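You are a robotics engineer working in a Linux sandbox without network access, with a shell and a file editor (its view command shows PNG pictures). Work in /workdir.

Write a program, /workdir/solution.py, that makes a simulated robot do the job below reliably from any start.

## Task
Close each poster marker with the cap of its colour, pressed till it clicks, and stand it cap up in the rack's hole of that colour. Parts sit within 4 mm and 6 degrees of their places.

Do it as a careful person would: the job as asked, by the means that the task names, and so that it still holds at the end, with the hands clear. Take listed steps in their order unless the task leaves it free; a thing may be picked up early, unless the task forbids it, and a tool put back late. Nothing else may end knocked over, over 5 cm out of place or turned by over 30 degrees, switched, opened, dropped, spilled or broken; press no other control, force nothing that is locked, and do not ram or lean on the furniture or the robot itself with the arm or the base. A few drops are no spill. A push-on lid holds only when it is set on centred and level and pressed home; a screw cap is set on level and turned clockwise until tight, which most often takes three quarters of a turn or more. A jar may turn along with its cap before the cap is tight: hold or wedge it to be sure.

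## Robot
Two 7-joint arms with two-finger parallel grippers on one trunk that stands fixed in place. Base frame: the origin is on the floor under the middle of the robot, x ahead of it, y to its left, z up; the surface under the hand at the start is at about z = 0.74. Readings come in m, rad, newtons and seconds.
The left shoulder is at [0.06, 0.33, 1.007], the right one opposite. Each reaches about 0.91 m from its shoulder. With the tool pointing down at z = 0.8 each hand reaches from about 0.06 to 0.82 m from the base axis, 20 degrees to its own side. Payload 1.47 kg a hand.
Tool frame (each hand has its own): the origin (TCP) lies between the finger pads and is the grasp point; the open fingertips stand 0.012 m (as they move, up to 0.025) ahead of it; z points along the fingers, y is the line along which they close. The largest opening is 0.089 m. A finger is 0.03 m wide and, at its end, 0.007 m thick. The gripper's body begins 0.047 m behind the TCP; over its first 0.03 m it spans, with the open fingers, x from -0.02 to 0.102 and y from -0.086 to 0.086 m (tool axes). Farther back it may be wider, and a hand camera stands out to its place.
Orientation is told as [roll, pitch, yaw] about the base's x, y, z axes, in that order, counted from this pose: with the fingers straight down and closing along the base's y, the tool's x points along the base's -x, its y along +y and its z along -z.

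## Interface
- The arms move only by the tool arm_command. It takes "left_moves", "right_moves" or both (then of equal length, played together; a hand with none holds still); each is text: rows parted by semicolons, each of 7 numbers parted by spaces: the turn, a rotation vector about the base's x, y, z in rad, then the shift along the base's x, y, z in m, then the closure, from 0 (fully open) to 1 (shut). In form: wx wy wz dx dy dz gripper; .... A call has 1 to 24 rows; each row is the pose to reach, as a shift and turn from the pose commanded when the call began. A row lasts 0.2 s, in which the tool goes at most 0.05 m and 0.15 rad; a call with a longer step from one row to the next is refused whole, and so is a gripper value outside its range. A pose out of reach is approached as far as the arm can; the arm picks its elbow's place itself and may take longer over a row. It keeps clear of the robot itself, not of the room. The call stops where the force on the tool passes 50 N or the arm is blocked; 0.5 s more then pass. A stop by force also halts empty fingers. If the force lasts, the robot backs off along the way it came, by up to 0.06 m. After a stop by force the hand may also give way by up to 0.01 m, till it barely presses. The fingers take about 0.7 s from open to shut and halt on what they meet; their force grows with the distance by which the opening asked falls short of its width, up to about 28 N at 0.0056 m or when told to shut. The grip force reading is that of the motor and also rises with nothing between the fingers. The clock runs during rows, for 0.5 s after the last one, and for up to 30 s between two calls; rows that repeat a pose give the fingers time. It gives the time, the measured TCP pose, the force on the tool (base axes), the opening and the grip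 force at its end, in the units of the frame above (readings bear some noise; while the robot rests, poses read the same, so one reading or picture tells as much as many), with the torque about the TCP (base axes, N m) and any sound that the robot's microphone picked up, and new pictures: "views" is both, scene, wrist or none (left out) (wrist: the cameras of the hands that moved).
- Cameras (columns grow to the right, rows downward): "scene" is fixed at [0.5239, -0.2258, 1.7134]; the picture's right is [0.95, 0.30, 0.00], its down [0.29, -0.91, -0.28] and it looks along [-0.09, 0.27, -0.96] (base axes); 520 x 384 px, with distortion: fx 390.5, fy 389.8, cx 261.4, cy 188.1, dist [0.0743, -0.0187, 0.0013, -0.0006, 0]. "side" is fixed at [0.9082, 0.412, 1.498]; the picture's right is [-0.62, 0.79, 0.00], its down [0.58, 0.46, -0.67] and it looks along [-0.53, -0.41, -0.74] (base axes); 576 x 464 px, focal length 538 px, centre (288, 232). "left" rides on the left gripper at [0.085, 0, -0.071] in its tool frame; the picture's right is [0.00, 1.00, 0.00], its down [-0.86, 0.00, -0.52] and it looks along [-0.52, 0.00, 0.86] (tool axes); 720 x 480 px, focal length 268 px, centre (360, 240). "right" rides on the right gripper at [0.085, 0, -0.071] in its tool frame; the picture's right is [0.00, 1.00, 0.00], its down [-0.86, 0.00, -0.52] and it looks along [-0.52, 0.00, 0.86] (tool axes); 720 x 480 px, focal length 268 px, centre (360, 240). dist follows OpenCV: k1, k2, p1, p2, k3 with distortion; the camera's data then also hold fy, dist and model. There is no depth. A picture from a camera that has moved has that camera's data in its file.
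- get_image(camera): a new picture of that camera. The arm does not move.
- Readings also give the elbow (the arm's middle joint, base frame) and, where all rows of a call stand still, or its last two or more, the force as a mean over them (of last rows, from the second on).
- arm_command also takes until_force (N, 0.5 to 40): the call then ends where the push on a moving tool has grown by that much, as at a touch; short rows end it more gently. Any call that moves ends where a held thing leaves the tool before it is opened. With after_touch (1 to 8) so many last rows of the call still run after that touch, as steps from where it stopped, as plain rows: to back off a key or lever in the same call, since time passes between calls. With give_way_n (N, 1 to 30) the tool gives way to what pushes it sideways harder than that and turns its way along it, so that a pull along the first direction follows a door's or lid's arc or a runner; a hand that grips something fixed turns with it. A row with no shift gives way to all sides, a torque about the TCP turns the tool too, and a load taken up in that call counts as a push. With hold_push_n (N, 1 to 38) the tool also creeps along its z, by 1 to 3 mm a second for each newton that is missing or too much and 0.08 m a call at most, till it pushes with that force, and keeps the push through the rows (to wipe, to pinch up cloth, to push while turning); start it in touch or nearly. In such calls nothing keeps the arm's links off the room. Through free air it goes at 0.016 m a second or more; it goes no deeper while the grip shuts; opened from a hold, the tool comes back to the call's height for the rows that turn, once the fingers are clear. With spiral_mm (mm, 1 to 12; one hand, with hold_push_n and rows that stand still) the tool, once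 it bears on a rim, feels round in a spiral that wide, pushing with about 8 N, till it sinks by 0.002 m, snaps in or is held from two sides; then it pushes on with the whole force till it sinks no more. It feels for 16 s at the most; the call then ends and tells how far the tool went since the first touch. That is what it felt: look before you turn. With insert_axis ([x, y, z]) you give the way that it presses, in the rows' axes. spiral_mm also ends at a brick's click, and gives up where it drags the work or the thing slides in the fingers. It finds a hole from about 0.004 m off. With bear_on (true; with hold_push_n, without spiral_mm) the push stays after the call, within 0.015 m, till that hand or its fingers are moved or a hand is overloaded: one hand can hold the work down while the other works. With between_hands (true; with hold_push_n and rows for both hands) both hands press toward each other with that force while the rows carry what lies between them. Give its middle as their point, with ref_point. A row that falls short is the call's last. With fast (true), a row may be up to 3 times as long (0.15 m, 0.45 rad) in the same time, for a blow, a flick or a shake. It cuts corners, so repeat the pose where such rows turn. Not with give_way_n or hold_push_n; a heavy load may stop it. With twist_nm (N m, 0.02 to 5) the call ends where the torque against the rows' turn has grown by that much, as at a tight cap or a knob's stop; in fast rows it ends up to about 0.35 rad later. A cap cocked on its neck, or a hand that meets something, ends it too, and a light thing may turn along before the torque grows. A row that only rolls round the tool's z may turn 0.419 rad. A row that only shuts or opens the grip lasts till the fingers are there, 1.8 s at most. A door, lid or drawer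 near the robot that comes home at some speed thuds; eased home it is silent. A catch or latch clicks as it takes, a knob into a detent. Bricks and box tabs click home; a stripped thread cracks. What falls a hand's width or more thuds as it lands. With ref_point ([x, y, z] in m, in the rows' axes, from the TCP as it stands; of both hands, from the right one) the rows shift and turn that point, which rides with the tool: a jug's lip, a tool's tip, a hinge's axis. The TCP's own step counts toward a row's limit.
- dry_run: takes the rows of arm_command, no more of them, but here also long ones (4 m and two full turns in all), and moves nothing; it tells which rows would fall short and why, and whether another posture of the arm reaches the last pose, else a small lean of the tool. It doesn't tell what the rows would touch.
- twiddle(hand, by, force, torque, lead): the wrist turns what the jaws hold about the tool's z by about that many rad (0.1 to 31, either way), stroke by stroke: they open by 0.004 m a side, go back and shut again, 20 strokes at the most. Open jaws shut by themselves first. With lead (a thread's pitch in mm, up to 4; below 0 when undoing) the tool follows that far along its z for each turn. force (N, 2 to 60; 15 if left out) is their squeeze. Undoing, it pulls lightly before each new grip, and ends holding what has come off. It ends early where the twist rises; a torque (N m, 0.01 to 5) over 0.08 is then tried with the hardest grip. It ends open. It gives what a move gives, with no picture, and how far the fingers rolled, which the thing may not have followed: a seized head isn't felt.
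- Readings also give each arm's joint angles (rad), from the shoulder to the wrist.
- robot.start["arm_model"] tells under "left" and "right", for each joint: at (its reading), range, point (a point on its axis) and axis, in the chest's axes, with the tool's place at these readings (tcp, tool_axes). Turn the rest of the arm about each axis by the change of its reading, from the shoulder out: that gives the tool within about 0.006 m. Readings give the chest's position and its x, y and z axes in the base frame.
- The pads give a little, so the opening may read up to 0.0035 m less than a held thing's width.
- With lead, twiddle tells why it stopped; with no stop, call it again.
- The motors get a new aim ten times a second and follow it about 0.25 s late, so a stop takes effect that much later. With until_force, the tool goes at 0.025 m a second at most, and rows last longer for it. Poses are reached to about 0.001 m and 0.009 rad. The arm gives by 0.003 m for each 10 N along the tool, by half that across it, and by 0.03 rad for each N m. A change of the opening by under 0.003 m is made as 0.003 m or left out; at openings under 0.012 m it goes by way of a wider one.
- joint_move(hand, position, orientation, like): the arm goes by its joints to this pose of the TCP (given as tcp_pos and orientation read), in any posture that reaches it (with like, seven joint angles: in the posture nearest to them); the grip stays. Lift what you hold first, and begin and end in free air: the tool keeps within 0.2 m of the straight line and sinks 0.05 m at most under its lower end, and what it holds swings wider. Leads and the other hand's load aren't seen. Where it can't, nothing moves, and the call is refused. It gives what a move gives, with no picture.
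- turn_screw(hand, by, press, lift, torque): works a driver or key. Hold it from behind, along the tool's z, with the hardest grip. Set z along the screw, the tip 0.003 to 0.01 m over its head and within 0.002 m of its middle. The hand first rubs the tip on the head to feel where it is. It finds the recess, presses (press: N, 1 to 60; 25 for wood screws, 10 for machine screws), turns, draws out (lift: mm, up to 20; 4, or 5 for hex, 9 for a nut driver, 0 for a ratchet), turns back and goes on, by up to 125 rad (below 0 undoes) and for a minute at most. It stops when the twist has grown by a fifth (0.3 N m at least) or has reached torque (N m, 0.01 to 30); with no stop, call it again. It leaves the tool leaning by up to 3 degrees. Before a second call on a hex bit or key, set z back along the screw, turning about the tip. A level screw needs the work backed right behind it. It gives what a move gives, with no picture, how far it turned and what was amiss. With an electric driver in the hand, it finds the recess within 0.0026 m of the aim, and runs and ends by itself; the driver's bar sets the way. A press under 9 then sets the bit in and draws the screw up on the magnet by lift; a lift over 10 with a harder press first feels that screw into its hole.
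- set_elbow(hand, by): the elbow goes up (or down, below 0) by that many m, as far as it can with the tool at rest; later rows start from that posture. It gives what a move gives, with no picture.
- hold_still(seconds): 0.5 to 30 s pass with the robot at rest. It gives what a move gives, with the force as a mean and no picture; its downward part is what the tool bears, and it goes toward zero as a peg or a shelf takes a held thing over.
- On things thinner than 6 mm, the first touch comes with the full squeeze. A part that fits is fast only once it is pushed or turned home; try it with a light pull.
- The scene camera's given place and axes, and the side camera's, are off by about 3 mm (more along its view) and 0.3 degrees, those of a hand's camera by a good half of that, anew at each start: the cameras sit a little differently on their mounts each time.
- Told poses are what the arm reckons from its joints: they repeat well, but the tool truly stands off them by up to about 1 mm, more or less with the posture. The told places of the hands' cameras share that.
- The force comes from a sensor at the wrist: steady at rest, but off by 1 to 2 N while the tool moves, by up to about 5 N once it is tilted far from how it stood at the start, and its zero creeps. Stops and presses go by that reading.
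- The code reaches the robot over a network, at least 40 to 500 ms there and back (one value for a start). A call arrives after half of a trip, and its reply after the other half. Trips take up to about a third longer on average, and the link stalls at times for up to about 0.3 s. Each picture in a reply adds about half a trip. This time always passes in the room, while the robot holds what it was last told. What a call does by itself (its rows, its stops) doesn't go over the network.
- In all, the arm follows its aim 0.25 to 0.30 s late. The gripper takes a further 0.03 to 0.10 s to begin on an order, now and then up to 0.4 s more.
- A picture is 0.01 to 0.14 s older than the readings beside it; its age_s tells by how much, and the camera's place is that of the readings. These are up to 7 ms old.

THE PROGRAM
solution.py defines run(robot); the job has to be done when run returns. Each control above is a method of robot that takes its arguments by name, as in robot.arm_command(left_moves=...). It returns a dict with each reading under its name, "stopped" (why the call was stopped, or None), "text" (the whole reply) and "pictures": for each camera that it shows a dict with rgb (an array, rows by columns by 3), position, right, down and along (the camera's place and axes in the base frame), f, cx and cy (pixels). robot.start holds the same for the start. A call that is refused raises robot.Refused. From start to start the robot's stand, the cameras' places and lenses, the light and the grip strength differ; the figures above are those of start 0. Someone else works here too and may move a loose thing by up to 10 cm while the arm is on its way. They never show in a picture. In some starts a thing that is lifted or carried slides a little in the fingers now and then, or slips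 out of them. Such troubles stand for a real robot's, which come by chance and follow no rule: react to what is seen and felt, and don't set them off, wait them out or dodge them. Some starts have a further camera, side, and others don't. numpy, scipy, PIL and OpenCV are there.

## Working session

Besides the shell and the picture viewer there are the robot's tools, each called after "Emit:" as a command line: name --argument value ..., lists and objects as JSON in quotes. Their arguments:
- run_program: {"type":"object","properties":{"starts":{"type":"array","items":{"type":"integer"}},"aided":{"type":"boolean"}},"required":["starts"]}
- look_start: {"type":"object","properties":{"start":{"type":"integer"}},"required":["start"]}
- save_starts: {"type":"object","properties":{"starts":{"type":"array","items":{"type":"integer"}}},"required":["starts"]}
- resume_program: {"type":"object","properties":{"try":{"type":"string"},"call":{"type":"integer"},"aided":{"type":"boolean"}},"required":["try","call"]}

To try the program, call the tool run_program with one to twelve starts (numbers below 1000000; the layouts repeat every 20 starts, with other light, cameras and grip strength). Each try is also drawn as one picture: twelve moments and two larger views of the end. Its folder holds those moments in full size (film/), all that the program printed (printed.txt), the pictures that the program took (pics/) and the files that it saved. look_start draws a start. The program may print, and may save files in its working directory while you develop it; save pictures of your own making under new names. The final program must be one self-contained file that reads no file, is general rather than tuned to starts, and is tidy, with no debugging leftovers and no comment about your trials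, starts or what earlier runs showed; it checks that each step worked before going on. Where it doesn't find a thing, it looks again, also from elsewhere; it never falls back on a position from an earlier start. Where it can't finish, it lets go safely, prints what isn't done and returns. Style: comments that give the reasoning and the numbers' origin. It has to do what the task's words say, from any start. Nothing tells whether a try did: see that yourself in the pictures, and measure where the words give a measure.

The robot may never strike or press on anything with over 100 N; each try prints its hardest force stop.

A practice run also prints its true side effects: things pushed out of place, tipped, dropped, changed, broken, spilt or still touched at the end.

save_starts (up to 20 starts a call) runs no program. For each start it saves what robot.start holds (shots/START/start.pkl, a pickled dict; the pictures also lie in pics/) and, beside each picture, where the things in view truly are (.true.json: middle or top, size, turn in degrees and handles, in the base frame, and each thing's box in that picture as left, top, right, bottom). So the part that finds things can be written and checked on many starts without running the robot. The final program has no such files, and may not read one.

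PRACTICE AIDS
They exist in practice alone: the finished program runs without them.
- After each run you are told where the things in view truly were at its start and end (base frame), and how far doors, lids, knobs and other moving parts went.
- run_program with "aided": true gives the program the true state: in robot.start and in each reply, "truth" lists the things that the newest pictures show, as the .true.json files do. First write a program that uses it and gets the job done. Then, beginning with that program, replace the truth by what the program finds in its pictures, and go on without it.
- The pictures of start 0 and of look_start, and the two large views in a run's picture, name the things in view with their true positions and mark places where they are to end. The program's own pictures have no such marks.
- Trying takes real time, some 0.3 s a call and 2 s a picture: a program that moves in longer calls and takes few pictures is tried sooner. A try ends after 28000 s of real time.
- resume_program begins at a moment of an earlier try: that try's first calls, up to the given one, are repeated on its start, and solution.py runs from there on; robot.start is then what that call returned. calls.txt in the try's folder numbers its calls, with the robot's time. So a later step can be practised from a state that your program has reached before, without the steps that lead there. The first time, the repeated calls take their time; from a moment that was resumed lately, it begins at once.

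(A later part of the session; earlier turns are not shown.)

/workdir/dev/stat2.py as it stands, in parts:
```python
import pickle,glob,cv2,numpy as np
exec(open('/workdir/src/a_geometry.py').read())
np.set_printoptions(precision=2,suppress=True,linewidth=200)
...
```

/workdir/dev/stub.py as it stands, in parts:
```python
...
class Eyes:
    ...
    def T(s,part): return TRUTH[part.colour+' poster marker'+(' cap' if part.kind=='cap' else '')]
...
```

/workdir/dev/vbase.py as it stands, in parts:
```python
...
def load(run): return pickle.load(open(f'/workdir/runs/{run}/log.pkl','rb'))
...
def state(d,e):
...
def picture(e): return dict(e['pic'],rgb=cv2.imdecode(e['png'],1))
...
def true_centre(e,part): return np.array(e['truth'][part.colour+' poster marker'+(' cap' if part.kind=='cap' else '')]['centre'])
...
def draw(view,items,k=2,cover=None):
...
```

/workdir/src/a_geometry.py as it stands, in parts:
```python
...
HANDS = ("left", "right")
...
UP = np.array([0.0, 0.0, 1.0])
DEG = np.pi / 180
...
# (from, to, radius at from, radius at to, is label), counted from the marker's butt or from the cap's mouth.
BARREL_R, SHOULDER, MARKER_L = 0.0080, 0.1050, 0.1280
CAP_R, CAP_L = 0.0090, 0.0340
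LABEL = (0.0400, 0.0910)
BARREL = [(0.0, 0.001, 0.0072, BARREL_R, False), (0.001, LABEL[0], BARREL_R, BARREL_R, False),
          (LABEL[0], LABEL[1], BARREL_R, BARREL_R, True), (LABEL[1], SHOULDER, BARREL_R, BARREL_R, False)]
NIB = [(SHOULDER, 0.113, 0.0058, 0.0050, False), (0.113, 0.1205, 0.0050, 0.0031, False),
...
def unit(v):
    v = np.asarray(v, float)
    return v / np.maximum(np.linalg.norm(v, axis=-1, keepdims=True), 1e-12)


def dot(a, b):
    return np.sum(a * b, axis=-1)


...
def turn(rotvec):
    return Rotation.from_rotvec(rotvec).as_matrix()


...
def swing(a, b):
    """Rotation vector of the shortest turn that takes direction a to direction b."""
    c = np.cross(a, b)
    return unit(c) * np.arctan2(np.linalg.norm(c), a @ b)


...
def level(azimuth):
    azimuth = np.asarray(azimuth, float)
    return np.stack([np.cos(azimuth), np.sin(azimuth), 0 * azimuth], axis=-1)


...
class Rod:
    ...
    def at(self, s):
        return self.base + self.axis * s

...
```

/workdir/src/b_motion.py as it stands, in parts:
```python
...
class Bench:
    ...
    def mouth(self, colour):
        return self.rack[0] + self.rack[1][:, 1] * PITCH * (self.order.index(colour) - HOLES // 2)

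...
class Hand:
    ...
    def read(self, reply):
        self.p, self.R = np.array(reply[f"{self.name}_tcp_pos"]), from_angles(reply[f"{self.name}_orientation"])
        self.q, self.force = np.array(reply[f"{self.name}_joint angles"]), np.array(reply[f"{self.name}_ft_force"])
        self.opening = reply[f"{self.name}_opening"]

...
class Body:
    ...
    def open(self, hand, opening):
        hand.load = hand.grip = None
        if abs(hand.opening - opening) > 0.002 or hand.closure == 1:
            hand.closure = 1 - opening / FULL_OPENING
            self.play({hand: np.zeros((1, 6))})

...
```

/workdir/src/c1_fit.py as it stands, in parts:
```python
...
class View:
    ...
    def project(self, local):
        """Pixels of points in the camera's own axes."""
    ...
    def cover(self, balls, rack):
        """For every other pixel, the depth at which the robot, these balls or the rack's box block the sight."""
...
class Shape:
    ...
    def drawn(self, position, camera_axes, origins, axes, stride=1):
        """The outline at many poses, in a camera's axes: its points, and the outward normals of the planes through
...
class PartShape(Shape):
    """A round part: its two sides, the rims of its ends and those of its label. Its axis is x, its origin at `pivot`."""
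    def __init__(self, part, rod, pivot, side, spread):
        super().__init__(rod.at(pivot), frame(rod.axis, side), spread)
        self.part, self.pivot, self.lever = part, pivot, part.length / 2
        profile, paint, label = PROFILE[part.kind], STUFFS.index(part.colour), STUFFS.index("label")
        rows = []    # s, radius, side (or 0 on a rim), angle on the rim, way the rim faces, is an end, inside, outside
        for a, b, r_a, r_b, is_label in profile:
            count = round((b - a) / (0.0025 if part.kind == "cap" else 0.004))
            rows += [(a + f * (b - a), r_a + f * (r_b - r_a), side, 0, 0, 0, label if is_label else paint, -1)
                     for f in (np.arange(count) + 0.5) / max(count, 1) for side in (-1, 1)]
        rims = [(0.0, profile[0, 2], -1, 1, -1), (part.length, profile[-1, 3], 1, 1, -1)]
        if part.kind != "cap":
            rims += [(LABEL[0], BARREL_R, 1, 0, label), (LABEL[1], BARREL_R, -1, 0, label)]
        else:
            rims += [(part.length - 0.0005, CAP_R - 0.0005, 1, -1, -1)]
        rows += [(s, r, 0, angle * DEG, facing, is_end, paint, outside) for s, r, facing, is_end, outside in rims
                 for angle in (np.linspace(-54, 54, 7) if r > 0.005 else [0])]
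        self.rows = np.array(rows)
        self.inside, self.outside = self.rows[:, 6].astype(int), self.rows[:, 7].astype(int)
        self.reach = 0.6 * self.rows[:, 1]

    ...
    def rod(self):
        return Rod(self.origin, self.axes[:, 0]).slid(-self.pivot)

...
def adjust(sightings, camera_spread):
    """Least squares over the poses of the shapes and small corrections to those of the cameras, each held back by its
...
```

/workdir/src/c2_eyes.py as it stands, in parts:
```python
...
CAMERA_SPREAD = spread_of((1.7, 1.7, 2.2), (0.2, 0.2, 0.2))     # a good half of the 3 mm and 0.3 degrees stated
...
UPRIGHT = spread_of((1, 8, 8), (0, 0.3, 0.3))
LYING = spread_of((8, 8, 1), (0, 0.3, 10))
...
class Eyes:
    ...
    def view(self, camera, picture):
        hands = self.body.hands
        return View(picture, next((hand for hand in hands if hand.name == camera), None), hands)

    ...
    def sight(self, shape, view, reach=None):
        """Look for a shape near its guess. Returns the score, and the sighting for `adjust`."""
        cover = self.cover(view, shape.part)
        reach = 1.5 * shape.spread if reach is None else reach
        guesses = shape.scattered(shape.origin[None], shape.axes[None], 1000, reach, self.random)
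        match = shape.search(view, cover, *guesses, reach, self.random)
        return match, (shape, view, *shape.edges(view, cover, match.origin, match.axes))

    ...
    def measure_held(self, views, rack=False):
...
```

```bash
cd /workdir && cat > dev/t_st.py <<'E'
exec(open('/workdir/dev/vbase.py').read())
E1=[];T=[]
for run in sys.argv[1:]:
    d=load(run); L=d['log']
    for i,e in enumerate(L):
        if not(e['tag'].endswith('stand') and e['camera'] in e['held']): continue
        body,bench=state(d,e); eyes=Eyes(body,bench); v=eyes.view(e['camera'],picture(e)); H=v.hand; col=H.load.colour
        r0=H.rod; m0=bench.mouth(col); tm=true_centre(e,H.load); tc=np.array(e['truth'][col+' poster marker cap']['centre'])
        ax=unit(unit(tc-tm)+2*r0.axis); butt=tm-.064*ax
        eyes.measure_held([v],True); dm=bench.mouth(col)-m0; db=H.rod.base-butt; rel=db-dm
        E1.append(np.linalg.norm(rel[:2])*1e3)
        if os.environ.get('ALL') or E1[-1]>1.3 or col=='black': print(run[-1],i,e['camera'][0],col[:4],'h %2.0f'%((butt-m0)[2]*1e3),np.array(eyes.scores),'rack',dm*1e3,'butt',db*1e3,'rel',rel*1e3,'ang %.1f'%np.degrees(np.linalg.norm(swing(ax,H.rod.axis))))
        if f'{run[-1]}:{i}' in os.environ.get('SHOW','').split():
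            T.append(draw(v,[(px,w**.5) for sh,vv,px,w in eyes.sightings],k=3,cover=eyes.cover(v,None))[100:1100,780:1380])
print(np.percentile(E1,[50,90,100]))
if T: cv2.imwrite('/tmp/m.png',np.hstack(T)[...,::-1])
E
python3 dev/t_st.py 010_start0 010_start1 012_start2 012_start3 012_start4 012_start5
```

```text
0 12 r gree h 21 [0.7  0.89 0.94 0.86] rack [-2.63  0.13  0.41] butt [-8.27  0.08 -0.76] rel [-5.64 -0.06 -1.18] ang 4.8
0 13 r gree h  8 [0.64 0.92 0.93 0.97] rack [-2.02  0.86  1.47] butt [ 5.23  0.88 -5.43] rel [ 7.25  0.02 -6.9 ] ang 2.2
0 27 r yell h 22 [0.71 0.89 0.9  0.8 ] rack [-2.73  0.25  0.72] butt [-9.67  0.73 -1.37] rel [-6.94  0.48 -2.08] ang 5.6
0 28 r yell h  7 [0.66 0.89 0.91 0.93] rack [-1.04  0.66  1.45] butt [ 3.81 -0.19 -5.26] rel [ 4.85 -0.86 -6.71] ang 2.1
0 29 r yell h  8 [0.72 0.91 0.92 0.91] rack [-1.89  0.56  0.63] butt [ 0.47  1.04 -0.54] rel [ 2.36  0.48 -1.16] ang 0.6
0 45 r blue h 22 [0.73 0.91 0.92 0.75] rack [-1.3   0.48 -0.  ] butt [ 0.47  1.11 -1.51] rel [ 1.77  0.63 -1.5 ] ang 0.7
0 46 r blue h  7 [0.71 0.86 0.92 0.86] rack [-1.44 -0.45  0.45] butt [-0.11  0.17 -0.3 ] rel [ 1.33  0.62 -0.74] ang 0.4
0 58 r purp h 19 [0.68 0.93 0.86 0.72] rack [-0.87  0.38  1.27] butt [-5.21  0.28 -4.  ] rel [-4.34 -0.1  -5.27] ang 2.5
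0 59 r purp h  8 [0.71 0.92 0.89 0.8 ] rack [-1.93  0.04  0.64] butt [ 0.59 -0.31 -1.18] rel [ 2.53 -0.35 -1.82] ang 0.3
0 67 r oran h 21 [0.68 0.92 0.8  0.68] rack [-2.08  0.22  1.09] butt [ 5.72  0.81 -5.07] rel [ 7.8   0.58 -6.16] ang 2.8
0 68 r oran h  8 [0.69 0.88 0.84 0.79] rack [-1.43 -0.05  0.47] butt [ 0.74  0.54 -1.14] rel [ 2.17  0.59 -1.61] ang 0.3
0 82 l blac h 20 [0.6  0.9  0.77 0.65] rack [-3.5   0.31  0.5 ] butt [ 3.46  0.6  -5.64] rel [ 6.96  0.28 -6.14] ang 2.0
0 83 l blac h  9 [0.65 0.93 0.74 0.78] rack [-5.03  0.41  0.69] butt [-0.01  0.26 -5.74] rel [ 5.02 -0.15 -6.44] ang 0.2
0 84 l blac h  7 [0.62 0.9  0.73 0.77] rack [-3.47  0.46  0.15] butt [-0.96  0.36 -2.08] rel [ 2.51 -0.1  -2.23] ang 0.4
0 100 l red h 21 [0.68 0.93 0.71 0.63] rack [-1.6  -1.09  1.63] butt [ 4.34 -0.37 -9.76] rel [  5.95   0.72 -11.39] ang 3.3
0 101 l red h 19 [0.71 0.85 0.78 0.57] rack [-2.56 -1.78  0.44] butt [-0.94 -0.62 -1.86] rel [ 1.62  1.16 -2.3 ] ang 0.4
0 102 l red h  9 [0.72 0.86 0.78 0.43] rack [-2.77 -1.53  0.03] butt [-0.97 -0.64 -2.45] rel [ 1.8   0.89 -2.48] ang 0.4
1 10 l red h 21 [0.72 0.91 0.91 0.86] rack [-7.02 -1.05  0.93] butt [-2.26 -1.32 -4.39] rel [ 4.76 -0.27 -5.32] ang 2.2
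1 11 l red h  8 [0.76 0.9  0.91 0.94] rack [-6.38 -0.1   1.4 ] butt [-1.99 -0.17 -3.94] rel [ 4.38 -0.07 -5.34] ang 2.0
1 12 l red h  8 [0.76 0.89 0.92 0.93] rack [-6.53 -0.16  1.45] butt [-1.4  -0.19 -3.65] rel [ 5.13 -0.03 -5.11] ang 1.9
1 13 l red h  8 [0.77 0.89 0.92 0.93] rack [-6.42 -0.2   1.42] butt [-2.27 -0.56 -3.88] rel [ 4.15 -0.37 -5.3 ] ang 1.9
1 23 r oran h 21 [0.72 0.92 0.93 0.81] rack [-2.22  2.22  1.04] butt [ 3.65  1.95 -2.19] rel [ 5.87 -0.27 -3.23] ang 1.3
1 24 r oran h  8 [0.71 0.91 0.92 0.93] rack [-3.15  1.79  2.08] butt [ 2.99  1.06 -3.7 ] rel [ 6.15 -0.73 -5.78] ang 0.2
1 25 r oran h  8 [0.71 0.91 0.93 0.92] rack [-2.39  1.73  1.57] butt [ 2.96  1.09 -2.45] rel [ 5.35 -0.64 -4.02] ang 0.2
1 26 r oran h  8 [0.7  0.9  0.93 0.92] rack [-1.95  1.64  1.44] butt [ 2.9   1.87 -1.95] rel [ 4.85  0.23 -3.39] ang 0.5
1 27 r oran h  7 [0.69 0.9  0.93 0.93] rack [-3.01  1.75  1.95] butt [ 3.14  1.16 -3.06] rel [ 6.15 -0.58 -5.01] ang 0.1
1 28 r oran h  8 [0.7  0.89 0.94 0.92] rack [-2.48  1.61  1.51] butt [ 2.67  1.36 -2.39] rel [ 5.15 -0.25 -3.9 ] ang 0.2
1 29 r oran h  8 [0.71 0.89 0.92 0.93] rack [-2.85  1.65  1.7 ] butt [ 2.58  1.99 -2.25] rel [ 5.43  0.34 -3.95] ang 0.5
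1 30 r oran h  8 [0.7  0.89 0.92 0.92] rack [-2.79  1.67  1.57] butt [ 2.47  2.1  -2.9 ] rel [ 5.26  0.43 -4.47] ang 0.5
1 38 l yell h 20 [0.75 0.9  0.91 0.79] rack [-5.24  0.11  0.4 ] butt [-1.83  0.3  -1.46] rel [ 3.4   0.19 -1.86] ang 1.0
1 39 l yell h  9 [0.75 0.9  0.91 0.91] rack [-5.36  0.37  0.42] butt [-1.89 -0.59 -2.11] rel [ 3.47 -0.96 -2.53] ang 0.8
1 40 l yell h  8 [0.75 0.9  0.88 0.92] rack [-5.03  0.15  0.68] butt [-0.98  0.61 -1.69] rel [ 4.05  0.47 -2.37] ang 0.7
1 41 l yell h  8 [0.75 0.9  0.87 0.91] rack [-6.78 -0.06  0.96] butt [-2.77 -0.65 -2.73] rel [ 4.01 -0.59 -3.69] ang 1.9
1 42 l yell h  8 [0.75 0.9  0.86 0.91] rack [-5.06  0.23  0.56] butt [-2.14  0.69 -2.01] rel [ 2.92  0.46 -2.56] ang 1.1
1 69 r blue h 21 [0.74 0.9  0.93 0.74] rack [-2.5   2.06  1.65] butt [ 3.35  1.1  -3.18] rel [ 5.86 -0.96 -4.82] ang 0.6
1 70 r blue h  8 [0.74 0.9  0.94 0.83] rack [-3.74  2.51  1.8 ] butt [ 0.17  1.88 -3.34] rel [ 3.91 -0.64 -5.14] ang 1.6
1 89 r blac h 20 [0.64 0.86 0.89 0.65] rack [-0.98  2.29  0.33] butt [0.11 1.19 0.58] rel [ 1.09 -1.1   0.25] ang 0.1
1 90 r blac h  8 [0.69 0.85 0.91 0.75] rack [-0.91  2.05  0.38] butt [ 0.35  1.47 -0.28] rel [ 1.25 -0.58 -0.67] ang 0.2
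2 10 r blac h 20 [0.65 0.9  0.93 0.86] rack [-0.07  0.24 -0.  ] butt [ 1.43  0.59 -1.65] rel [ 1.49  0.35 -1.65] ang 0.3
2 11 r blac h 10 [0.69 0.9  0.93 0.94] rack [-0.67  0.39  0.49] butt [ 1.15 -0.   -2.81] rel [ 1.82 -0.4  -3.3 ] ang 0.6
2 21 l purp h 20 [0.68 0.89 0.9  0.81] rack [-0.61 -0.56  0.25] butt [ 1.73 -0.07 -4.54] rel [ 2.34  0.49 -4.8 ] ang 1.1
2 22 l purp h  8 [0.71 0.9  0.92 0.91] rack [-0.77  0.3   0.27] butt [ 1.99 -0.44 -4.47] rel [ 2.77 -0.73 -4.74] ang 0.3
2 23 l purp h  8 [0.71 0.88 0.91 0.9 ] rack [-1.11  0.21  0.27] butt [ 1.22  0.42 -4.71] rel [ 2.33  0.21 -4.97] ang 1.0
2 33 r blue h 21 [0.75 0.93 0.86 0.76] rack [-0.43  0.75  0.43] butt [ 1.89  0.1  -1.48] rel [ 2.32 -0.65 -1.91] ang 0.4
2 34 r blue h  8 [0.74 0.92 0.89 0.87] rack [-0.72  0.95  0.53] butt [ 1.25  1.43 -1.69] rel [ 1.97  0.48 -2.22] ang 0.6
2 42 r gree h 21 [0.73 0.92 0.81 0.71] rack [-0.75  1.42  0.37] butt [ 1.77  1.71 -2.21] rel [ 2.52  0.29 -2.58] ang 0.4
2 43 r gree h  7 [0.71 0.93 0.87 0.78] rack [-0.66  0.83  1.  ] butt [ 0.63  0.47 -1.54] rel [ 1.29 -0.36 -2.53] ang 0.7
2 44 r gree h  8 [0.69 0.93 0.84 0.8 ] rack [-0.55  0.75  0.4 ] butt [ 1.57  0.61 -1.77] rel [ 2.12 -0.14 -2.17] ang 0.6
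2 69 r oran h 18 [0.64 0.93 0.74 0.6 ] rack [1.03 0.82 1.4 ] butt [-5.07 -0.72  0.44] rel [-6.1  -1.54 -0.96] ang 6.7
3 12 r blue h 21 [0.7  0.89 0.94 0.86] rack [-4.13  0.51  1.92] butt [-0.06  0.46 -3.44] rel [ 4.07 -0.05 -5.36] ang 1.5
3 13 r blue h  8 [0.7  0.89 0.94 0.97] rack [-3.98  0.44  2.14] butt [-1.29  0.06 -3.23] rel [ 2.69 -0.38 -5.37] ang 1.8
3 23 l purp h 21 [0.7  0.93 0.9  0.81] rack [-3.84 -0.68 -0.38] butt [-12.32  -1.44  -3.95] rel [-8.48 -0.76 -3.58] ang 7.2
3 25 l purp h  8 [0.68 0.91 0.88 0.94] rack [-1.72 -0.39 -0.72] butt [-0.   -1.05 -3.46] rel [ 1.72 -0.65 -2.74] ang 0.6
3 33 r gree h 20 [0.69 0.89 0.87 0.79] rack [-3.56  0.59  1.78] butt [-1.22  0.53 -3.17] rel [ 2.34 -0.06 -4.95] ang 1.7
3 34 r gree h  8 [0.69 0.89 0.88 0.89] rack [-3.3   0.91  2.25] butt [-0.09  0.32 -3.37] rel [ 3.21 -0.59 -5.62] ang 1.1
3 35 r gree h  8 [0.68 0.89 0.88 0.9 ] rack [-4.28  0.68  2.26] butt [-1.37  0.17 -3.37] rel [ 2.91 -0.51 -5.64] ang 1.8
3 47 l yell h 21 [0.73 0.92 0.78 0.72] rack [-4.02 -0.37 -0.32] butt [-0.89 -0.83 -4.59] rel [ 3.14 -0.45 -4.27] ang 1.0
3 48 l yell h  8 [0.71 0.92 0.85 0.84] rack [-1.43 -0.08 -1.04] butt [-0.1  -0.11 -2.68] rel [ 1.33 -0.03 -1.64] ang 0.2
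3 56 r oran h 21 [0.72 0.88 0.82 0.71] rack [-1.89  1.43  1.09] butt [-0.07  1.16 -1.53] rel [ 1.82 -0.27 -2.62] ang 0.4
3 57 r oran h  7 [0.7  0.91 0.84 0.8 ] rack [-2.31  0.29  1.42] butt [-0.66  0.32 -0.74] rel [ 1.65  0.03 -2.17] ang 0.6
3 65 l red h 21 [0.7  0.92 0.78 0.61] rack [-1.47  0.22 -0.74] butt [ 2.09 -0.7  -2.89] rel [ 3.56 -0.92 -2.15] ang 1.6
3 66 l red h  9 [0.67 0.89 0.85 0.71] rack [-0.41 -0.21 -0.78] butt [ 2.92 -0.75 -3.06] rel [ 3.33 -0.54 -2.28] ang 1.6
3 74 l blac h 19 [0.51 0.73 0.   0.  ] rack [0. 0. 0.] butt [ 1.61  0.08 -1.49] rel [ 1.61  0.08 -1.49] ang 0.1
3 75 l blac h  9 [0.51 0.7  0.   0.  ] rack [0. 0. 0.] butt [ 1.27 -1.17 -1.49] rel [ 1.27 -1.17 -1.49] ang 0.3
3 76 l blac h  8 [0.5 0.7 0.  0. ] rack [0. 0. 0.] butt [-3.65 -0.11 -1.47] rel [-3.65 -0.11 -1.47] ang 2.4
3 77 l blac h  8 [0.47 0.71 0.   0.  ] rack [0. 0. 0.] butt [ 1.53  0.75 -1.4 ] rel [ 1.53  0.75 -1.4 ] ang 0.4
3 78 l blac h  9 [0.5  0.72 0.   0.  ] rack [0. 0. 0.] butt [-3.77 -1.19 -2.03] rel [-3.77 -1.19 -2.03] ang 2.5
4 33 r gree h  8 [0.48 0.9  0.9  0.85] rack [ 1.28 -0.06  1.  ] butt [ 8.38 -1.42 -6.82] rel [ 7.1  -1.36 -7.82] ang 5.2
4 41 l red h 21 [0.68 0.91 0.83 0.71] rack [-2.18  0.23 -0.97] butt [-7.5   0.16 -2.78] rel [-5.32 -0.07 -1.81] ang 4.0
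4 50 r blue h 22 [0.72 0.72 0.   0.  ] rack [0. 0. 0.] butt [1.87 0.45 0.6 ] rel [1.87 0.45 0.6 ] ang 0.5
4 51 r blue h  7 [0.72 0.72 0.   0.  ] rack [0. 0. 0.] butt [ 2.38 -0.29  1.07] rel [ 2.38 -0.29  1.07] ang 0.6
4 59 l purp h 21 [0.72 0.94 0.86 0.61] rack [-3.72 -1.38  0.2 ] butt [-12.24  -1.08  -4.83] rel [-8.52  0.31 -5.04] ang 7.0
4 70 r blac h 21 [0.6  0.91 0.77 0.61] rack [-0.6  -0.08 -0.37] butt [ 0.31  0.71 -1.92] rel [ 0.92  0.79 -1.55] ang 0.1
4 71 r blac h  8 [0.65 0.89 0.81 0.66] rack [-0.01 -1.18 -0.04] butt [ 0.4  -1.19 -1.75] rel [ 0.41 -0.01 -1.71] ang 0.1
4 72 r blac h  8 [0.66 0.9  0.78 0.67] rack [-0.16 -0.47 -0.01] butt [ 0.88 -0.37 -1.78] rel [ 1.04  0.1  -1.78] ang 0.2
5 10 r blue h 20 [0.69 0.93 0.95 0.86] rack [-0.94  0.52  0.97] butt [ 0.28 -0.1  -1.17] rel [ 1.23 -0.63 -2.14] ang 0.5
5 21 l purp h 21 [0.71 0.94 0.94 0.79] rack [-1.08 -0.13  0.32] butt [-4.67 -0.27 -6.49] rel [-3.59 -0.14 -6.81] ang 2.9
5 34 r gree h 21 [0.68 0.91 0.88 0.76] rack [-1.13  0.68  2.2 ] butt [-4.15  1.22 -6.6 ] rel [-3.02  0.54 -8.79] ang 1.9
5 46 l yell h 21 [0.69 0.89 0.91 0.68] rack [1.66 0.39 1.14] butt [ 4.86  1.27 -9.23] rel [  3.2    0.88 -10.37] ang 3.3
5 57 r oran h 22 [0.71 0.92 0.79 0.71] rack [-2.78  0.68  1.25] butt [ 0.36  0.44 -3.8 ] rel [ 3.14 -0.24 -5.06] ang 1.0
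5 58 r oran h  7 [0.71 0.92 0.83 0.77] rack [-3.44  0.37  1.72] butt [-0.77 -0.63 -2.48] rel [ 2.67 -1.   -4.2 ] ang 1.6
5 76 r blac h 22 [0.64 0.84 0.89 0.53] rack [-0.62  0.95  1.44] butt [ 0.61  0.84 -1.82] rel [ 1.22 -0.12 -3.27] ang 0.5
5 77 r blac h 20 [0.63 0.85 0.89 0.44] rack [0.37 0.88 1.38] butt [ 0.9   0.16 -1.44] rel [ 0.53 -0.72 -2.82] ang 0.3
5 78 r blac h  9 [0.71 0.83 0.74 0.39] rack [-0.39  0.54  1.37] butt [-0.41  0.23 -1.41] rel [-0.02 -0.3  -2.78] ang 0.5
5 79 r blac h  8 [0.66 0.85 0.88 0.34] rack [-0.06  0.7   1.27] butt [ 0.26  0.75 -0.68] rel [ 0.32  0.05 -1.95] ang 0.6
[2.36 5.94 8.53]
```

```bash
cd /workdir && SHOW="0:12 0:13 1:27" python3 dev/t_st.py 010_start0 010_start1 >/dev/null; cp /tmp/m.png /tmp/m1.png;  SHOW="3:13 3:75 4:51" python3 dev/t_st.py 012_start3 012_start4 >/dev/null; python3 -c "
import cv2,numpy as np
a,b=cv2.imread('/tmp/m1.png'),cv2.imread('/tmp/m.png')
cv2.imwrite('/tmp/m.png',np.vstack([a[100:],b[100:]]))"
```

```text
(no output)
```

View /tmp/m.png

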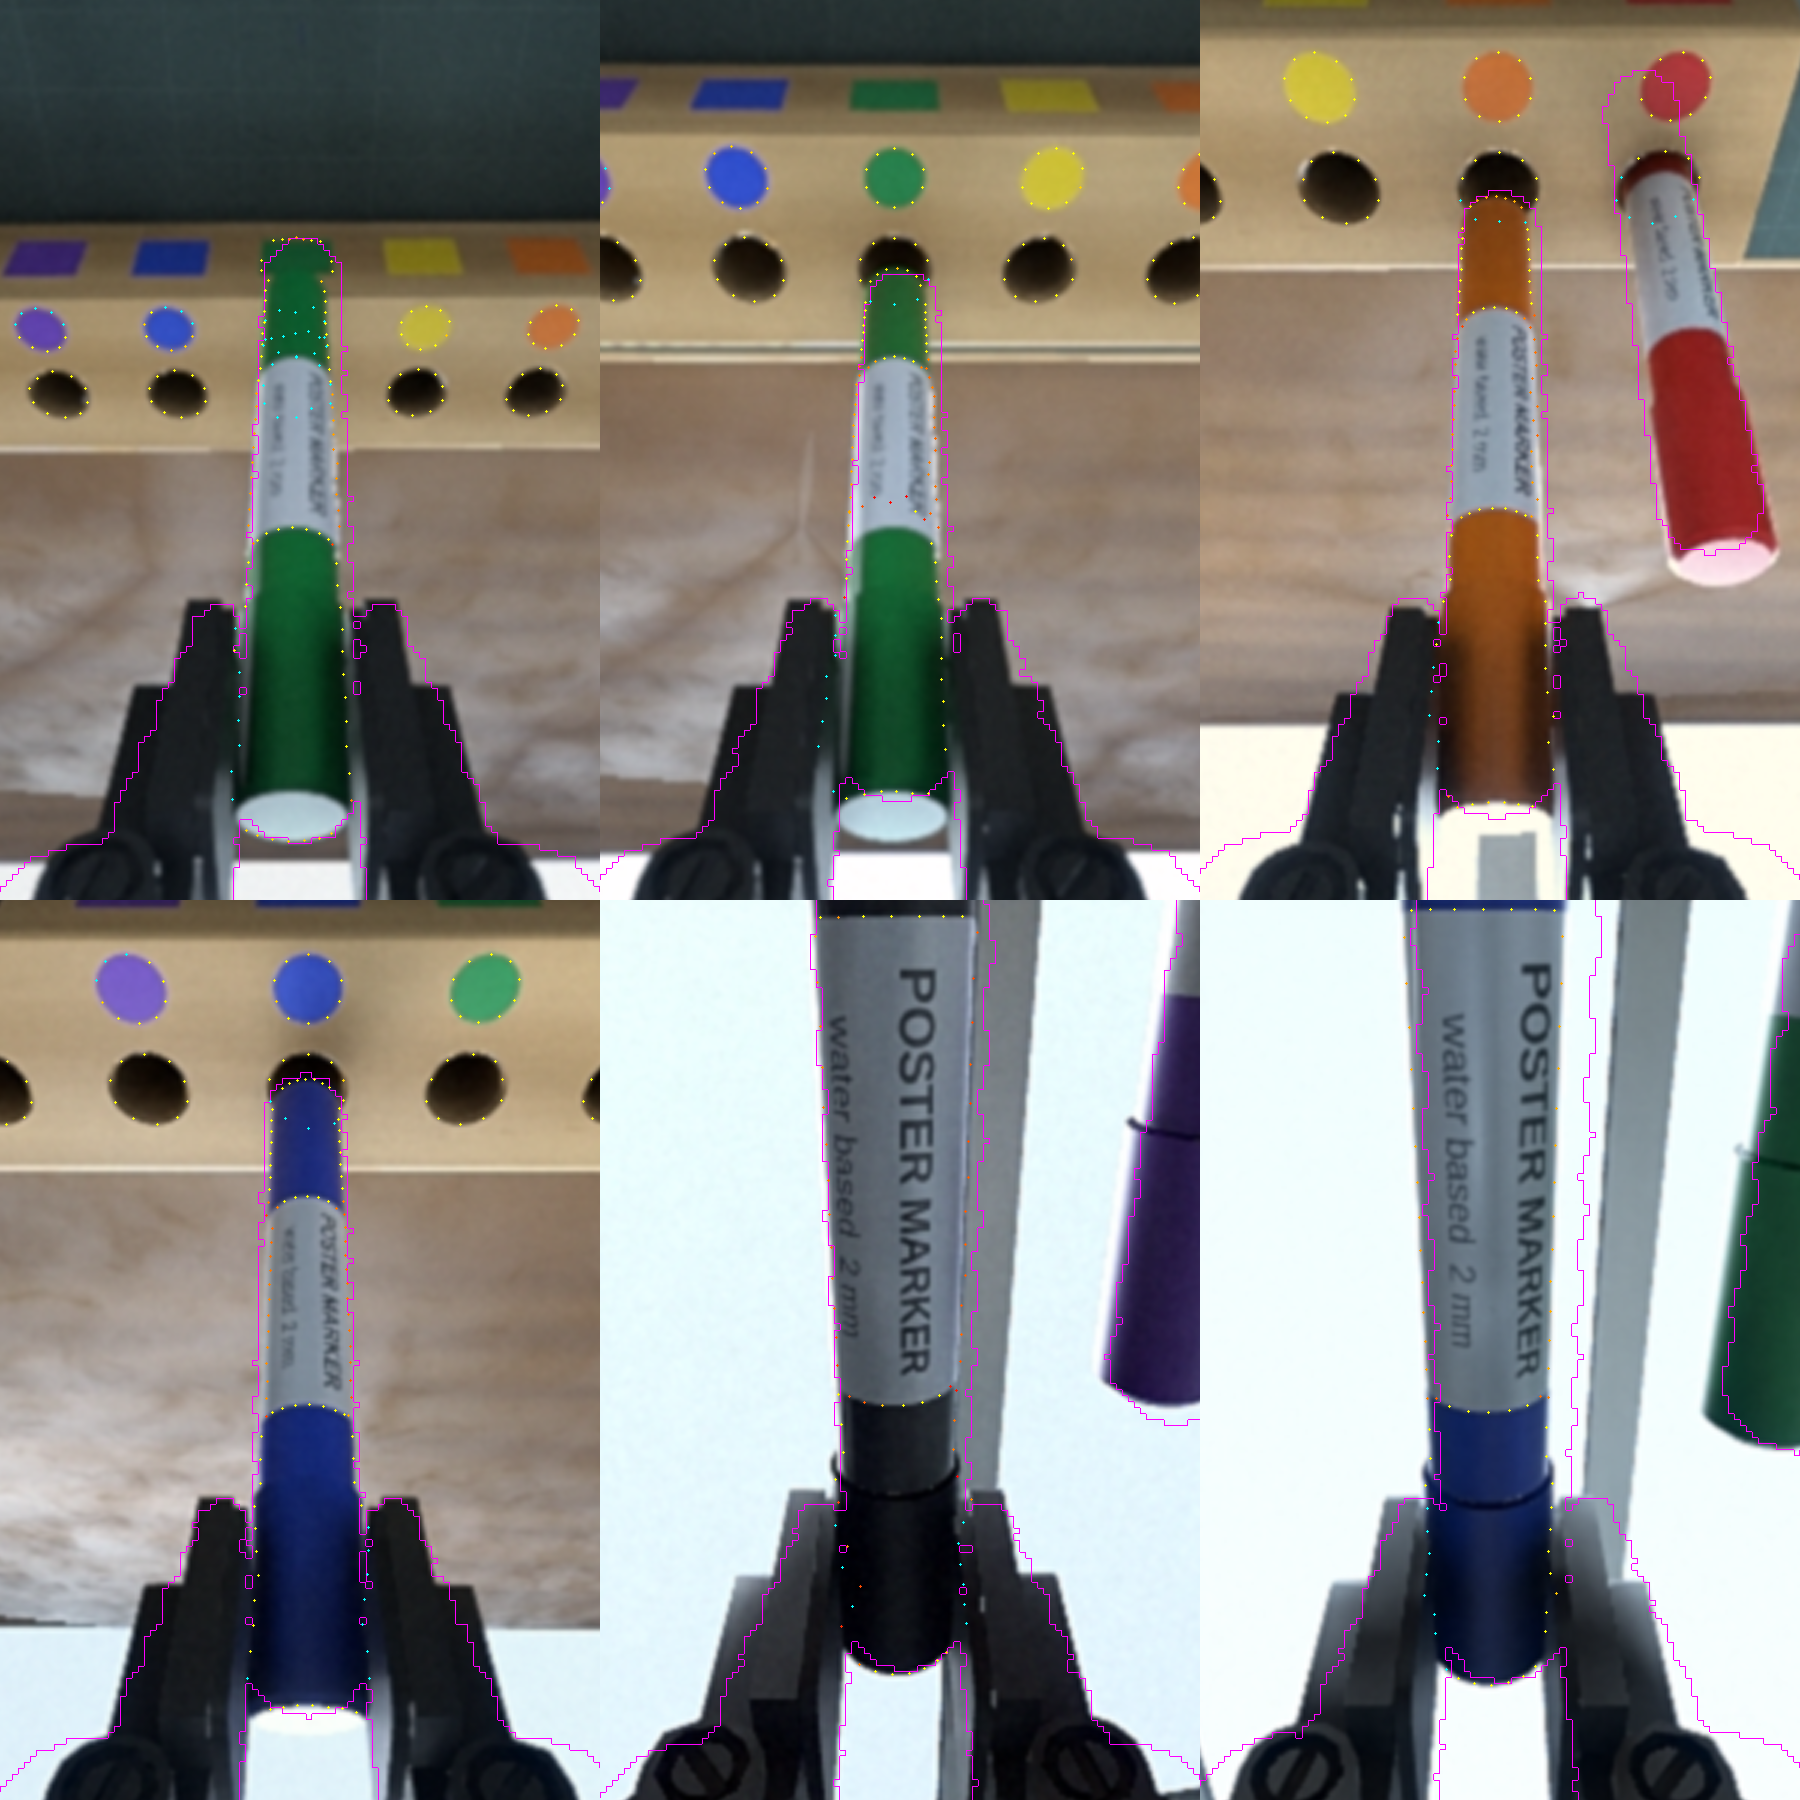

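```bash
cd /workdir && python3 - <<'E'
s=open('src/c1_fit.py').read()
a=s.index("        rims = [(0.0, profile[0, 2]"); b=s.index("        self.rows = np.array(rows)")
s=s[:a]+'''        rims = [(0.0, profile[0, 2], -1, 1, -1), (part.length, profile[-1, 3], 1, 1, -1)]
        if part.kind != "cap":
            rims += [(LABEL[0], BARREL_R, 1, 0, label), (LABEL[1], BARREL_R, -1, 0, label)]
        if part.kind != "marker":
            rims += [(part.length - 0.0005, CAP_R - 0.0005, 1, -1, -1)]
        rows += [(s, r, 0, angle * DEG, facing, is_end, paint, outside) for s, r, facing, is_end, outside in rims
                 for angle in (np.linspace(-54, 54, 7 if part.kind == "cap" else 13) if r > 0.005 else [0])]
'''+s[b:]
open('src/c1_fit.py','w').write(s)
E
cat > dev/t_dim.py <<'E'
exec(open('/workdir/dev/vbase.py').read())
R={}; dist=[]
for run in '010_start0 010_start1 012_start2 012_start3 012_start4 012_start5'.split():
    d=load(run)
    for i,e in enumerate(d['log']):
        if e['camera'] not in HANDS or 'parts' not in e: continue
        body,bench=state(d,e); eyes=Eyes(body,bench)
        for h in body.hands:
            if h.load and h.load.kind=='closed': dist.append(np.linalg.norm(true_centre(e,h.load)-e['truth'][h.load.colour+' poster marker cap']['centre']))
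        if not e['tag'].endswith('pick'): continue
        v=eyes.view(e['camera'],picture(e))
        for part in bench.parts.values():
            if not part.rod or part.colour=='black' or part.racked or np.linalg.norm(part.rod.at(part.length/2)-v.position)>.2: continue
            up=part.rod.axis[2]>.5
            sh=PartShape(part,part.rod,part.length/2,level(0.) if up else np.cross(UP,part.rod.axis),UPRIGHT if up else LYING)
            m,s=eyes.sight(sh,v,sh.spread*.4)
            if m.score<.7 or m.seen<.75: continue
            sh.origin,sh.axes=m.origin,m.axes
            x=adjust([s],CAMERA_SPREAD)[0]; pos=v.position+v.axes@x[:3]; A=v.axes@turn(x[3:])
            P,N=(a[0] for a in sh.drawn(pos,A,sh.origin[None],sh.axes[None])[:2])
            err=dot(s[2]-v.project(P),unit(N[:,:2]))*P[:,2]*np.linalg.norm(N[:,:2],axis=1)/v.focal[0]
            for r,er,w in zip(sh.rows,err,s[3]):
                if w>.4: R.setdefault((part.kind,'side' if r[2] else 'rim%d'%r[5],round(r[0]*1e3/(8 if r[2] and r[0]<.1 else 1))*(8 if r[2] and r[0]<.1 else 1)),[]).append(er*1e3)
            R.setdefault((part.kind,'camz',0),[]).append((v.axes@x[:3])[2]*1e3)
print('cap-marker',np.mean(dist),np.std(dist),len(dist))
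for k in sorted(R): print(k,len(R[k]),'%.2f +- %.2f'%(np.median(R[k]),np.std(R[k])))
E
python3 dev/t_dim.py
```

```text
cap-marker 0.057042600861271525 0.0003183777646524203 124
('cap', 'camz', 0) 98 0.19 +- 0.98
('cap', 'rim-1', 34) 162 0.29 +- 0.57
('cap', 'rim1', 0) 681 -0.03 +- 0.16
('cap', 'rim1', 34) 530 -0.05 +- 0.15
('cap', 'side', 0) 389 -0.02 +- 0.12
('cap', 'side', 8) 583 0.01 +- 0.10
('cap', 'side', 16) 585 0.00 +- 0.09
('cap', 'side', 24) 583 -0.01 +- 0.10
('cap', 'side', 32) 374 0.02 +- 0.12
('closed', 'camz', 0) 3 0.38 +- 0.31
('closed', 'rim-1', 138) 13 0.22 +- 0.06
('closed', 'rim0', 40) 31 0.10 +- 0.07
('closed', 'rim0', 91) 39 -0.03 +- 0.09
('closed', 'rim1', 0) 39 0.07 +- 0.11
('closed', 'rim1', 139) 39 -0.20 +- 0.10
('closed', 'side', 0) 6 0.02 +- 0.13
('closed', 'side', 8) 12 0.02 +- 0.10
('closed', 'side', 16) 12 -0.04 +- 0.10
('closed', 'side', 24) 12 -0.03 +- 0.09
('closed', 'side', 32) 11 -0.00 +- 0.07
('closed', 'side', 40) 8 0.24 +- 0.16
('closed', 'side', 48) 12 0.26 +- 0.06
('closed', 'side', 56) 12 0.19 +- 0.10
('closed', 'side', 64) 12 0.21 +- 0.09
('closed', 'side', 72) 12 0.25 +- 0.09
('closed', 'side', 80) 12 0.23 +- 0.07
('closed', 'side', 88) 11 0.24 +- 0.09
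('closed', 'side', 96) 11 0.06 +- 0.09
('closed', 'side', 103) 6 0.11 +- 0.15
('closed', 'side', 107) 6 0.01 +- 0.08
('closed', 'side', 111) 6 0.02 +- 0.05
('closed', 'side', 115) 6 0.01 +- 0.05
('closed', 'side', 119) 6 0.05 +- 0.05
('closed', 'side', 124) 6 0.04 +- 0.04
('closed', 'side', 128) 6 -0.01 +- 0.06
('closed', 'side', 132) 6 -0.05 +- 0.09
('closed', 'side', 136) 6 -0.02 +- 0.05
('marker', 'camz', 0) 66 1.12 +- 0.82
('marker', 'rim0', 40) 811 -0.00 +- 0.10
('marker', 'rim0', 91) 741 0.05 +- 0.07
('marker', 'rim1', 0) 733 -0.07 +- 0.09
('marker', 'rim1', 128) 35 0.51 +- 0.24
('marker', 'side', 0) 113 -0.01 +- 0.11
('marker', 'side', 8) 234 -0.01 +- 0.11
('marker', 'side', 16) 242 -0.02 +- 0.17
('marker', 'side', 24) 259 0.01 +- 0.13
('marker', 'side', 32) 260 0.04 +- 0.10
('marker', 'side', 40) 133 0.23 +- 0.21
('marker', 'side', 48) 221 0.24 +- 0.19
('marker', 'side', 56) 225 0.20 +- 0.19
('marker', 'side', 64) 229 0.19 +- 0.21
('marker', 'side', 72) 231 0.20 +- 0.20
('marker', 'side', 80) 226 0.17 +- 0.17
('marker', 'side', 88) 212 0.22 +- 0.15
('marker', 'side', 96) 212 -0.00 +- 0.13
('marker', 'side', 103) 115 -0.05 +- 0.19
('marker', 'side', 107) 99 -0.04 +- 0.17
('marker', 'side', 111) 100 -0.10 +- 0.10
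('marker', 'side', 115) 98 0.01 +- 0.13
('marker', 'side', 119) 98 -0.10 +- 0.15
('marker', 'side', 122) 98 0.01 +- 0.11
('marker', 'side', 125) 104 -0.04 +- 0.10
```

```bash
cd /workdir && python3 - <<'E'
s=open('src/a_geometry.py').read()
s=s.replace("0.0080, 0.1050, 0.1280","0.0080, 0.1047, 0.1283").replace("(LABEL[0], LABEL[1], BARREL_R, BARREL_R, True)","(LABEL[0], LABEL[1], 0.0082, 0.0082, True)")
open('src/a_geometry.py','w').write(s)
s=open('src/c1_fit.py').read()
s=s.replace("(part.length - 0.0005, CAP_R - 0.0005, 1, -1, -1)","(part.length - 0.0004, CAP_R - 0.0007, 1, -1, -1)")
open('src/c1_fit.py','w').write(s)
E
python3 dev/t_st.py 010_start0 010_start1 012_start2 012_start3 012_start4 012_start5 | awk '{ if ($0 !~ / 0\.   0\.  \]/) print }' | cut -c1-140 | tail -42
```

```text
1 30 r oran h  8 [0.73 0.92 0.92 0.92] rack [-3.31  1.64  1.71] butt [ 2.2   2.01 -3.33] rel [ 5.51  0.37 -5.04] ang 0.7
1 38 l yell h 20 [0.8  0.91 0.91 0.79] rack [-4.7  -0.67  0.24] butt [-1.72 -0.66 -1.08] rel [ 2.98  0.02 -1.32] ang 0.6
1 39 l yell h  9 [0.8  0.91 0.91 0.91] rack [-4.96  0.14  0.31] butt [-1.79 -0.84 -1.81] rel [ 3.17 -0.98 -2.12] ang 0.6
1 40 l yell h  8 [0.8  0.9  0.88 0.92] rack [-4.57 -0.56  0.55] butt [-0.87 -0.22 -1.35] rel [ 3.7   0.33 -1.9 ] ang 0.3
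1 41 l yell h  8 [0.8  0.9  0.87 0.91] rack [-4.93 -0.55  0.49] butt [-2.2  -1.26 -1.39] rel [ 2.74 -0.71 -1.88] ang 0.8
1 42 l yell h  8 [0.81 0.91 0.86 0.91] rack [-4.73 -0.5   0.46] butt [-2.02 -0.17 -1.76] rel [ 2.71  0.33 -2.23] ang 0.8
1 69 r blue h 21 [0.74 0.92 0.93 0.75] rack [-3.87  2.14  1.89] butt [ 1.7   1.21 -3.31] rel [ 5.57 -0.93 -5.2 ] ang 1.2
1 70 r blue h  8 [0.75 0.92 0.93 0.83] rack [-4.31  2.51  1.97] butt [-0.08  1.95 -3.76] rel [ 4.22 -0.56 -5.73] ang 2.0
1 89 r blac h 20 [0.69 0.88 0.89 0.66] rack [-0.21  2.95  0.02] butt [0.26 1.04 2.24] rel [ 0.46 -1.9   2.22] ang 0.5
1 90 r blac h  8 [0.73 0.89 0.9  0.76] rack [-0.28  2.87  0.02] butt [0.2  1.58 1.22] rel [ 0.48 -1.29  1.2 ] ang 0.3
2 10 r blac h 20 [0.67 0.94 0.93 0.86] rack [-2.39  0.38  0.69] butt [ 0.38  0.69 -3.97] rel [ 2.78  0.3  -4.66] ang 1.9
2 11 r blac h 10 [0.7  0.91 0.93 0.94] rack [-1.04  0.4   0.59] butt [ 1.    0.02 -3.11] rel [ 2.04 -0.38 -3.7 ] ang 0.9
2 21 l purp h 20 [0.73 0.92 0.9  0.81] rack [ 0.   -0.62 -0.04] butt [-8.48  0.16 -2.12] rel [-8.48  0.78 -2.09] ang 5.7
2 33 r blue h 21 [0.82 0.93 0.86 0.75] rack [0.72 0.62 0.15] butt [ 2.24 -0.11 -0.65] rel [ 1.51 -0.73 -0.8 ] ang 0.3
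2 42 r gree h 21 [0.74 0.94 0.8  0.72] rack [-0.5   1.35  0.31] butt [ 1.84  1.69 -2.02] rel [ 2.34  0.34 -2.33] ang 0.3
2 44 r gree h  8 [0.71 0.94 0.84 0.8 ] rack [-0.27  0.75  0.32] butt [ 1.58  0.58 -1.52] rel [ 1.85 -0.18 -1.84] ang 0.5
2 69 r oran h 18 [0.67 0.85 0.76 0.59] rack [0.6  0.85 1.49] butt [-6.27 -0.87  0.64] rel [-6.87 -1.72 -0.85] ang 7.4
3 12 r blue h 21 [0.73 0.93 0.94 0.86] rack [-3.88  0.63  1.74] butt [-13.95   0.05  -0.5 ] rel [-10.08  -0.58  -2.24] ang 8.0
3 13 r blue h  8 [0.72 0.91 0.94 0.97] rack [-4.28  0.45  2.21] butt [-1.53  0.12 -3.35] rel [ 2.74 -0.33 -5.57] ang 2.0
3 23 l purp h 21 [0.73 0.95 0.9  0.81] rack [-4.03 -0.48 -0.38] butt [-0.37 -0.77 -5.81] rel [ 3.66 -0.29 -5.44] ang 1.6
3 33 r gree h 20 [0.71 0.91 0.88 0.78] rack [-5.16  0.67  2.32] butt [-12.21   0.61  -2.55] rel [-7.05 -0.06 -4.87] ang 7.7
3 34 r gree h  8 [0.72 0.91 0.87 0.89] rack [-4.1   0.68  2.36] butt [-1.39  0.06 -3.16] rel [ 2.71 -0.62 -5.52] ang 2.1
3 35 r gree h  8 [0.7  0.92 0.88 0.9 ] rack [-4.53  0.71  2.3 ] butt [-1.7   0.17 -3.42] rel [ 2.83 -0.55 -5.71] ang 2.1
3 47 l yell h 21 [0.77 0.94 0.78 0.72] rack [-4.69 -0.29 -0.11] butt [-1.34 -0.74 -5.12] rel [ 3.36 -0.44 -5.01] ang 1.5
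3 56 r oran h 21 [0.73 0.92 0.82 0.71] rack [-1.51  0.77  0.95] butt [-0.07  0.41 -1.24] rel [ 1.44 -0.36 -2.19] ang 0.1
3 65 l red h 21 [0.72 0.9  0.75 0.63] rack [-1.01  0.32 -0.94] butt [ 1.47 -0.69 -1.68] rel [ 2.48 -1.01 -0.74] ang 1.5
3 66 l red h  9 [0.71 0.92 0.86 0.66] rack [ 0.19 -0.15 -1.13] butt [ 2.47 -0.99 -1.66] rel [ 2.29 -0.84 -0.53] ang 1.7
4 20 r oran h  8 [0.75 0.91 0.9  0.92] rack [ 0.57  0.09 -0.56] butt [-0.51 -0.71  0.22] rel [-1.08 -0.8   0.78] ang 0.0
4 59 l purp h 21 [0.73 0.95 0.86 0.61] rack [-3.4  -0.94 -0.23] butt [-13.04  -0.87  -3.51] rel [-9.64  0.07 -3.27] ang 7.2
4 70 r blac h 21 [0.62 0.91 0.74 0.64] rack [ 0.37 -0.24 -0.79] butt [-0.07  0.79 -0.32] rel [-0.44  1.02  0.48] ang 0.4
4 71 r blac h  8 [0.68 0.9  0.79 0.66] rack [ 0.96 -1.3  -0.48] butt [ 0.25 -1.02 -0.14] rel [-0.71  0.28  0.33] ang 0.3
4 72 r blac h  8 [0.7  0.91 0.79 0.66] rack [ 0.87 -0.98 -0.51] butt [ 0.65 -0.62 -0.05] rel [-0.22  0.36  0.46] ang 0.5
5 10 r blue h 20 [0.71 0.91 0.95 0.86] rack [-1.16  0.44  0.93] butt [-6.08 -0.01 -0.37] rel [-4.91 -0.45 -1.3 ] ang 3.6
5 21 l purp h 21 [0.7  0.89 0.94 0.79] rack [-1.09 -0.19 -0.34] butt [-6.81 -0.6  -2.88] rel [-5.72 -0.41 -2.55] ang 3.9
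5 34 r gree h 21 [0.72 0.91 0.88 0.76] rack [-0.61  0.77  0.73] butt [-1.82  1.4   0.03] rel [-1.21  0.64 -0.7 ] ang 0.6
5 57 r oran h 22 [0.7  0.94 0.84 0.67] rack [-3.5   0.6   1.35] butt [-1.02  0.41 -3.71] rel [ 2.47 -0.19 -5.06] ang 2.0
5 58 r oran h  7 [0.75 0.92 0.82 0.78] rack [-3.26  0.39  1.69] butt [-0.82 -0.63 -2.23] rel [ 2.44 -1.02 -3.92] ang 1.5
5 76 r blac h 22 [0.64 0.88 0.87 0.57] rack [-0.56  0.87  1.39] butt [ 0.51  0.92 -1.47] rel [ 1.07  0.05 -2.86] ang 0.5
5 77 r blac h 20 [0.64 0.89 0.89 0.44] rack [0.42 0.75 1.29] butt [ 0.83  0.15 -1.08] rel [ 0.41 -0.59 -2.37] ang 0.2
5 78 r blac h  9 [0.69 0.88 0.74 0.39] rack [-0.26  0.55  1.31] butt [-0.46  0.33 -1.12] rel [-0.21 -0.23 -2.42] ang 0.5
5 79 r blac h  8 [0.68 0.88 0.88 0.34] rack [0.01 0.61 1.19] butt [ 0.24  0.91 -0.31] rel [ 0.23  0.3  -1.5 ] ang 0.6
[ 1.7   6.22 10.09]
```

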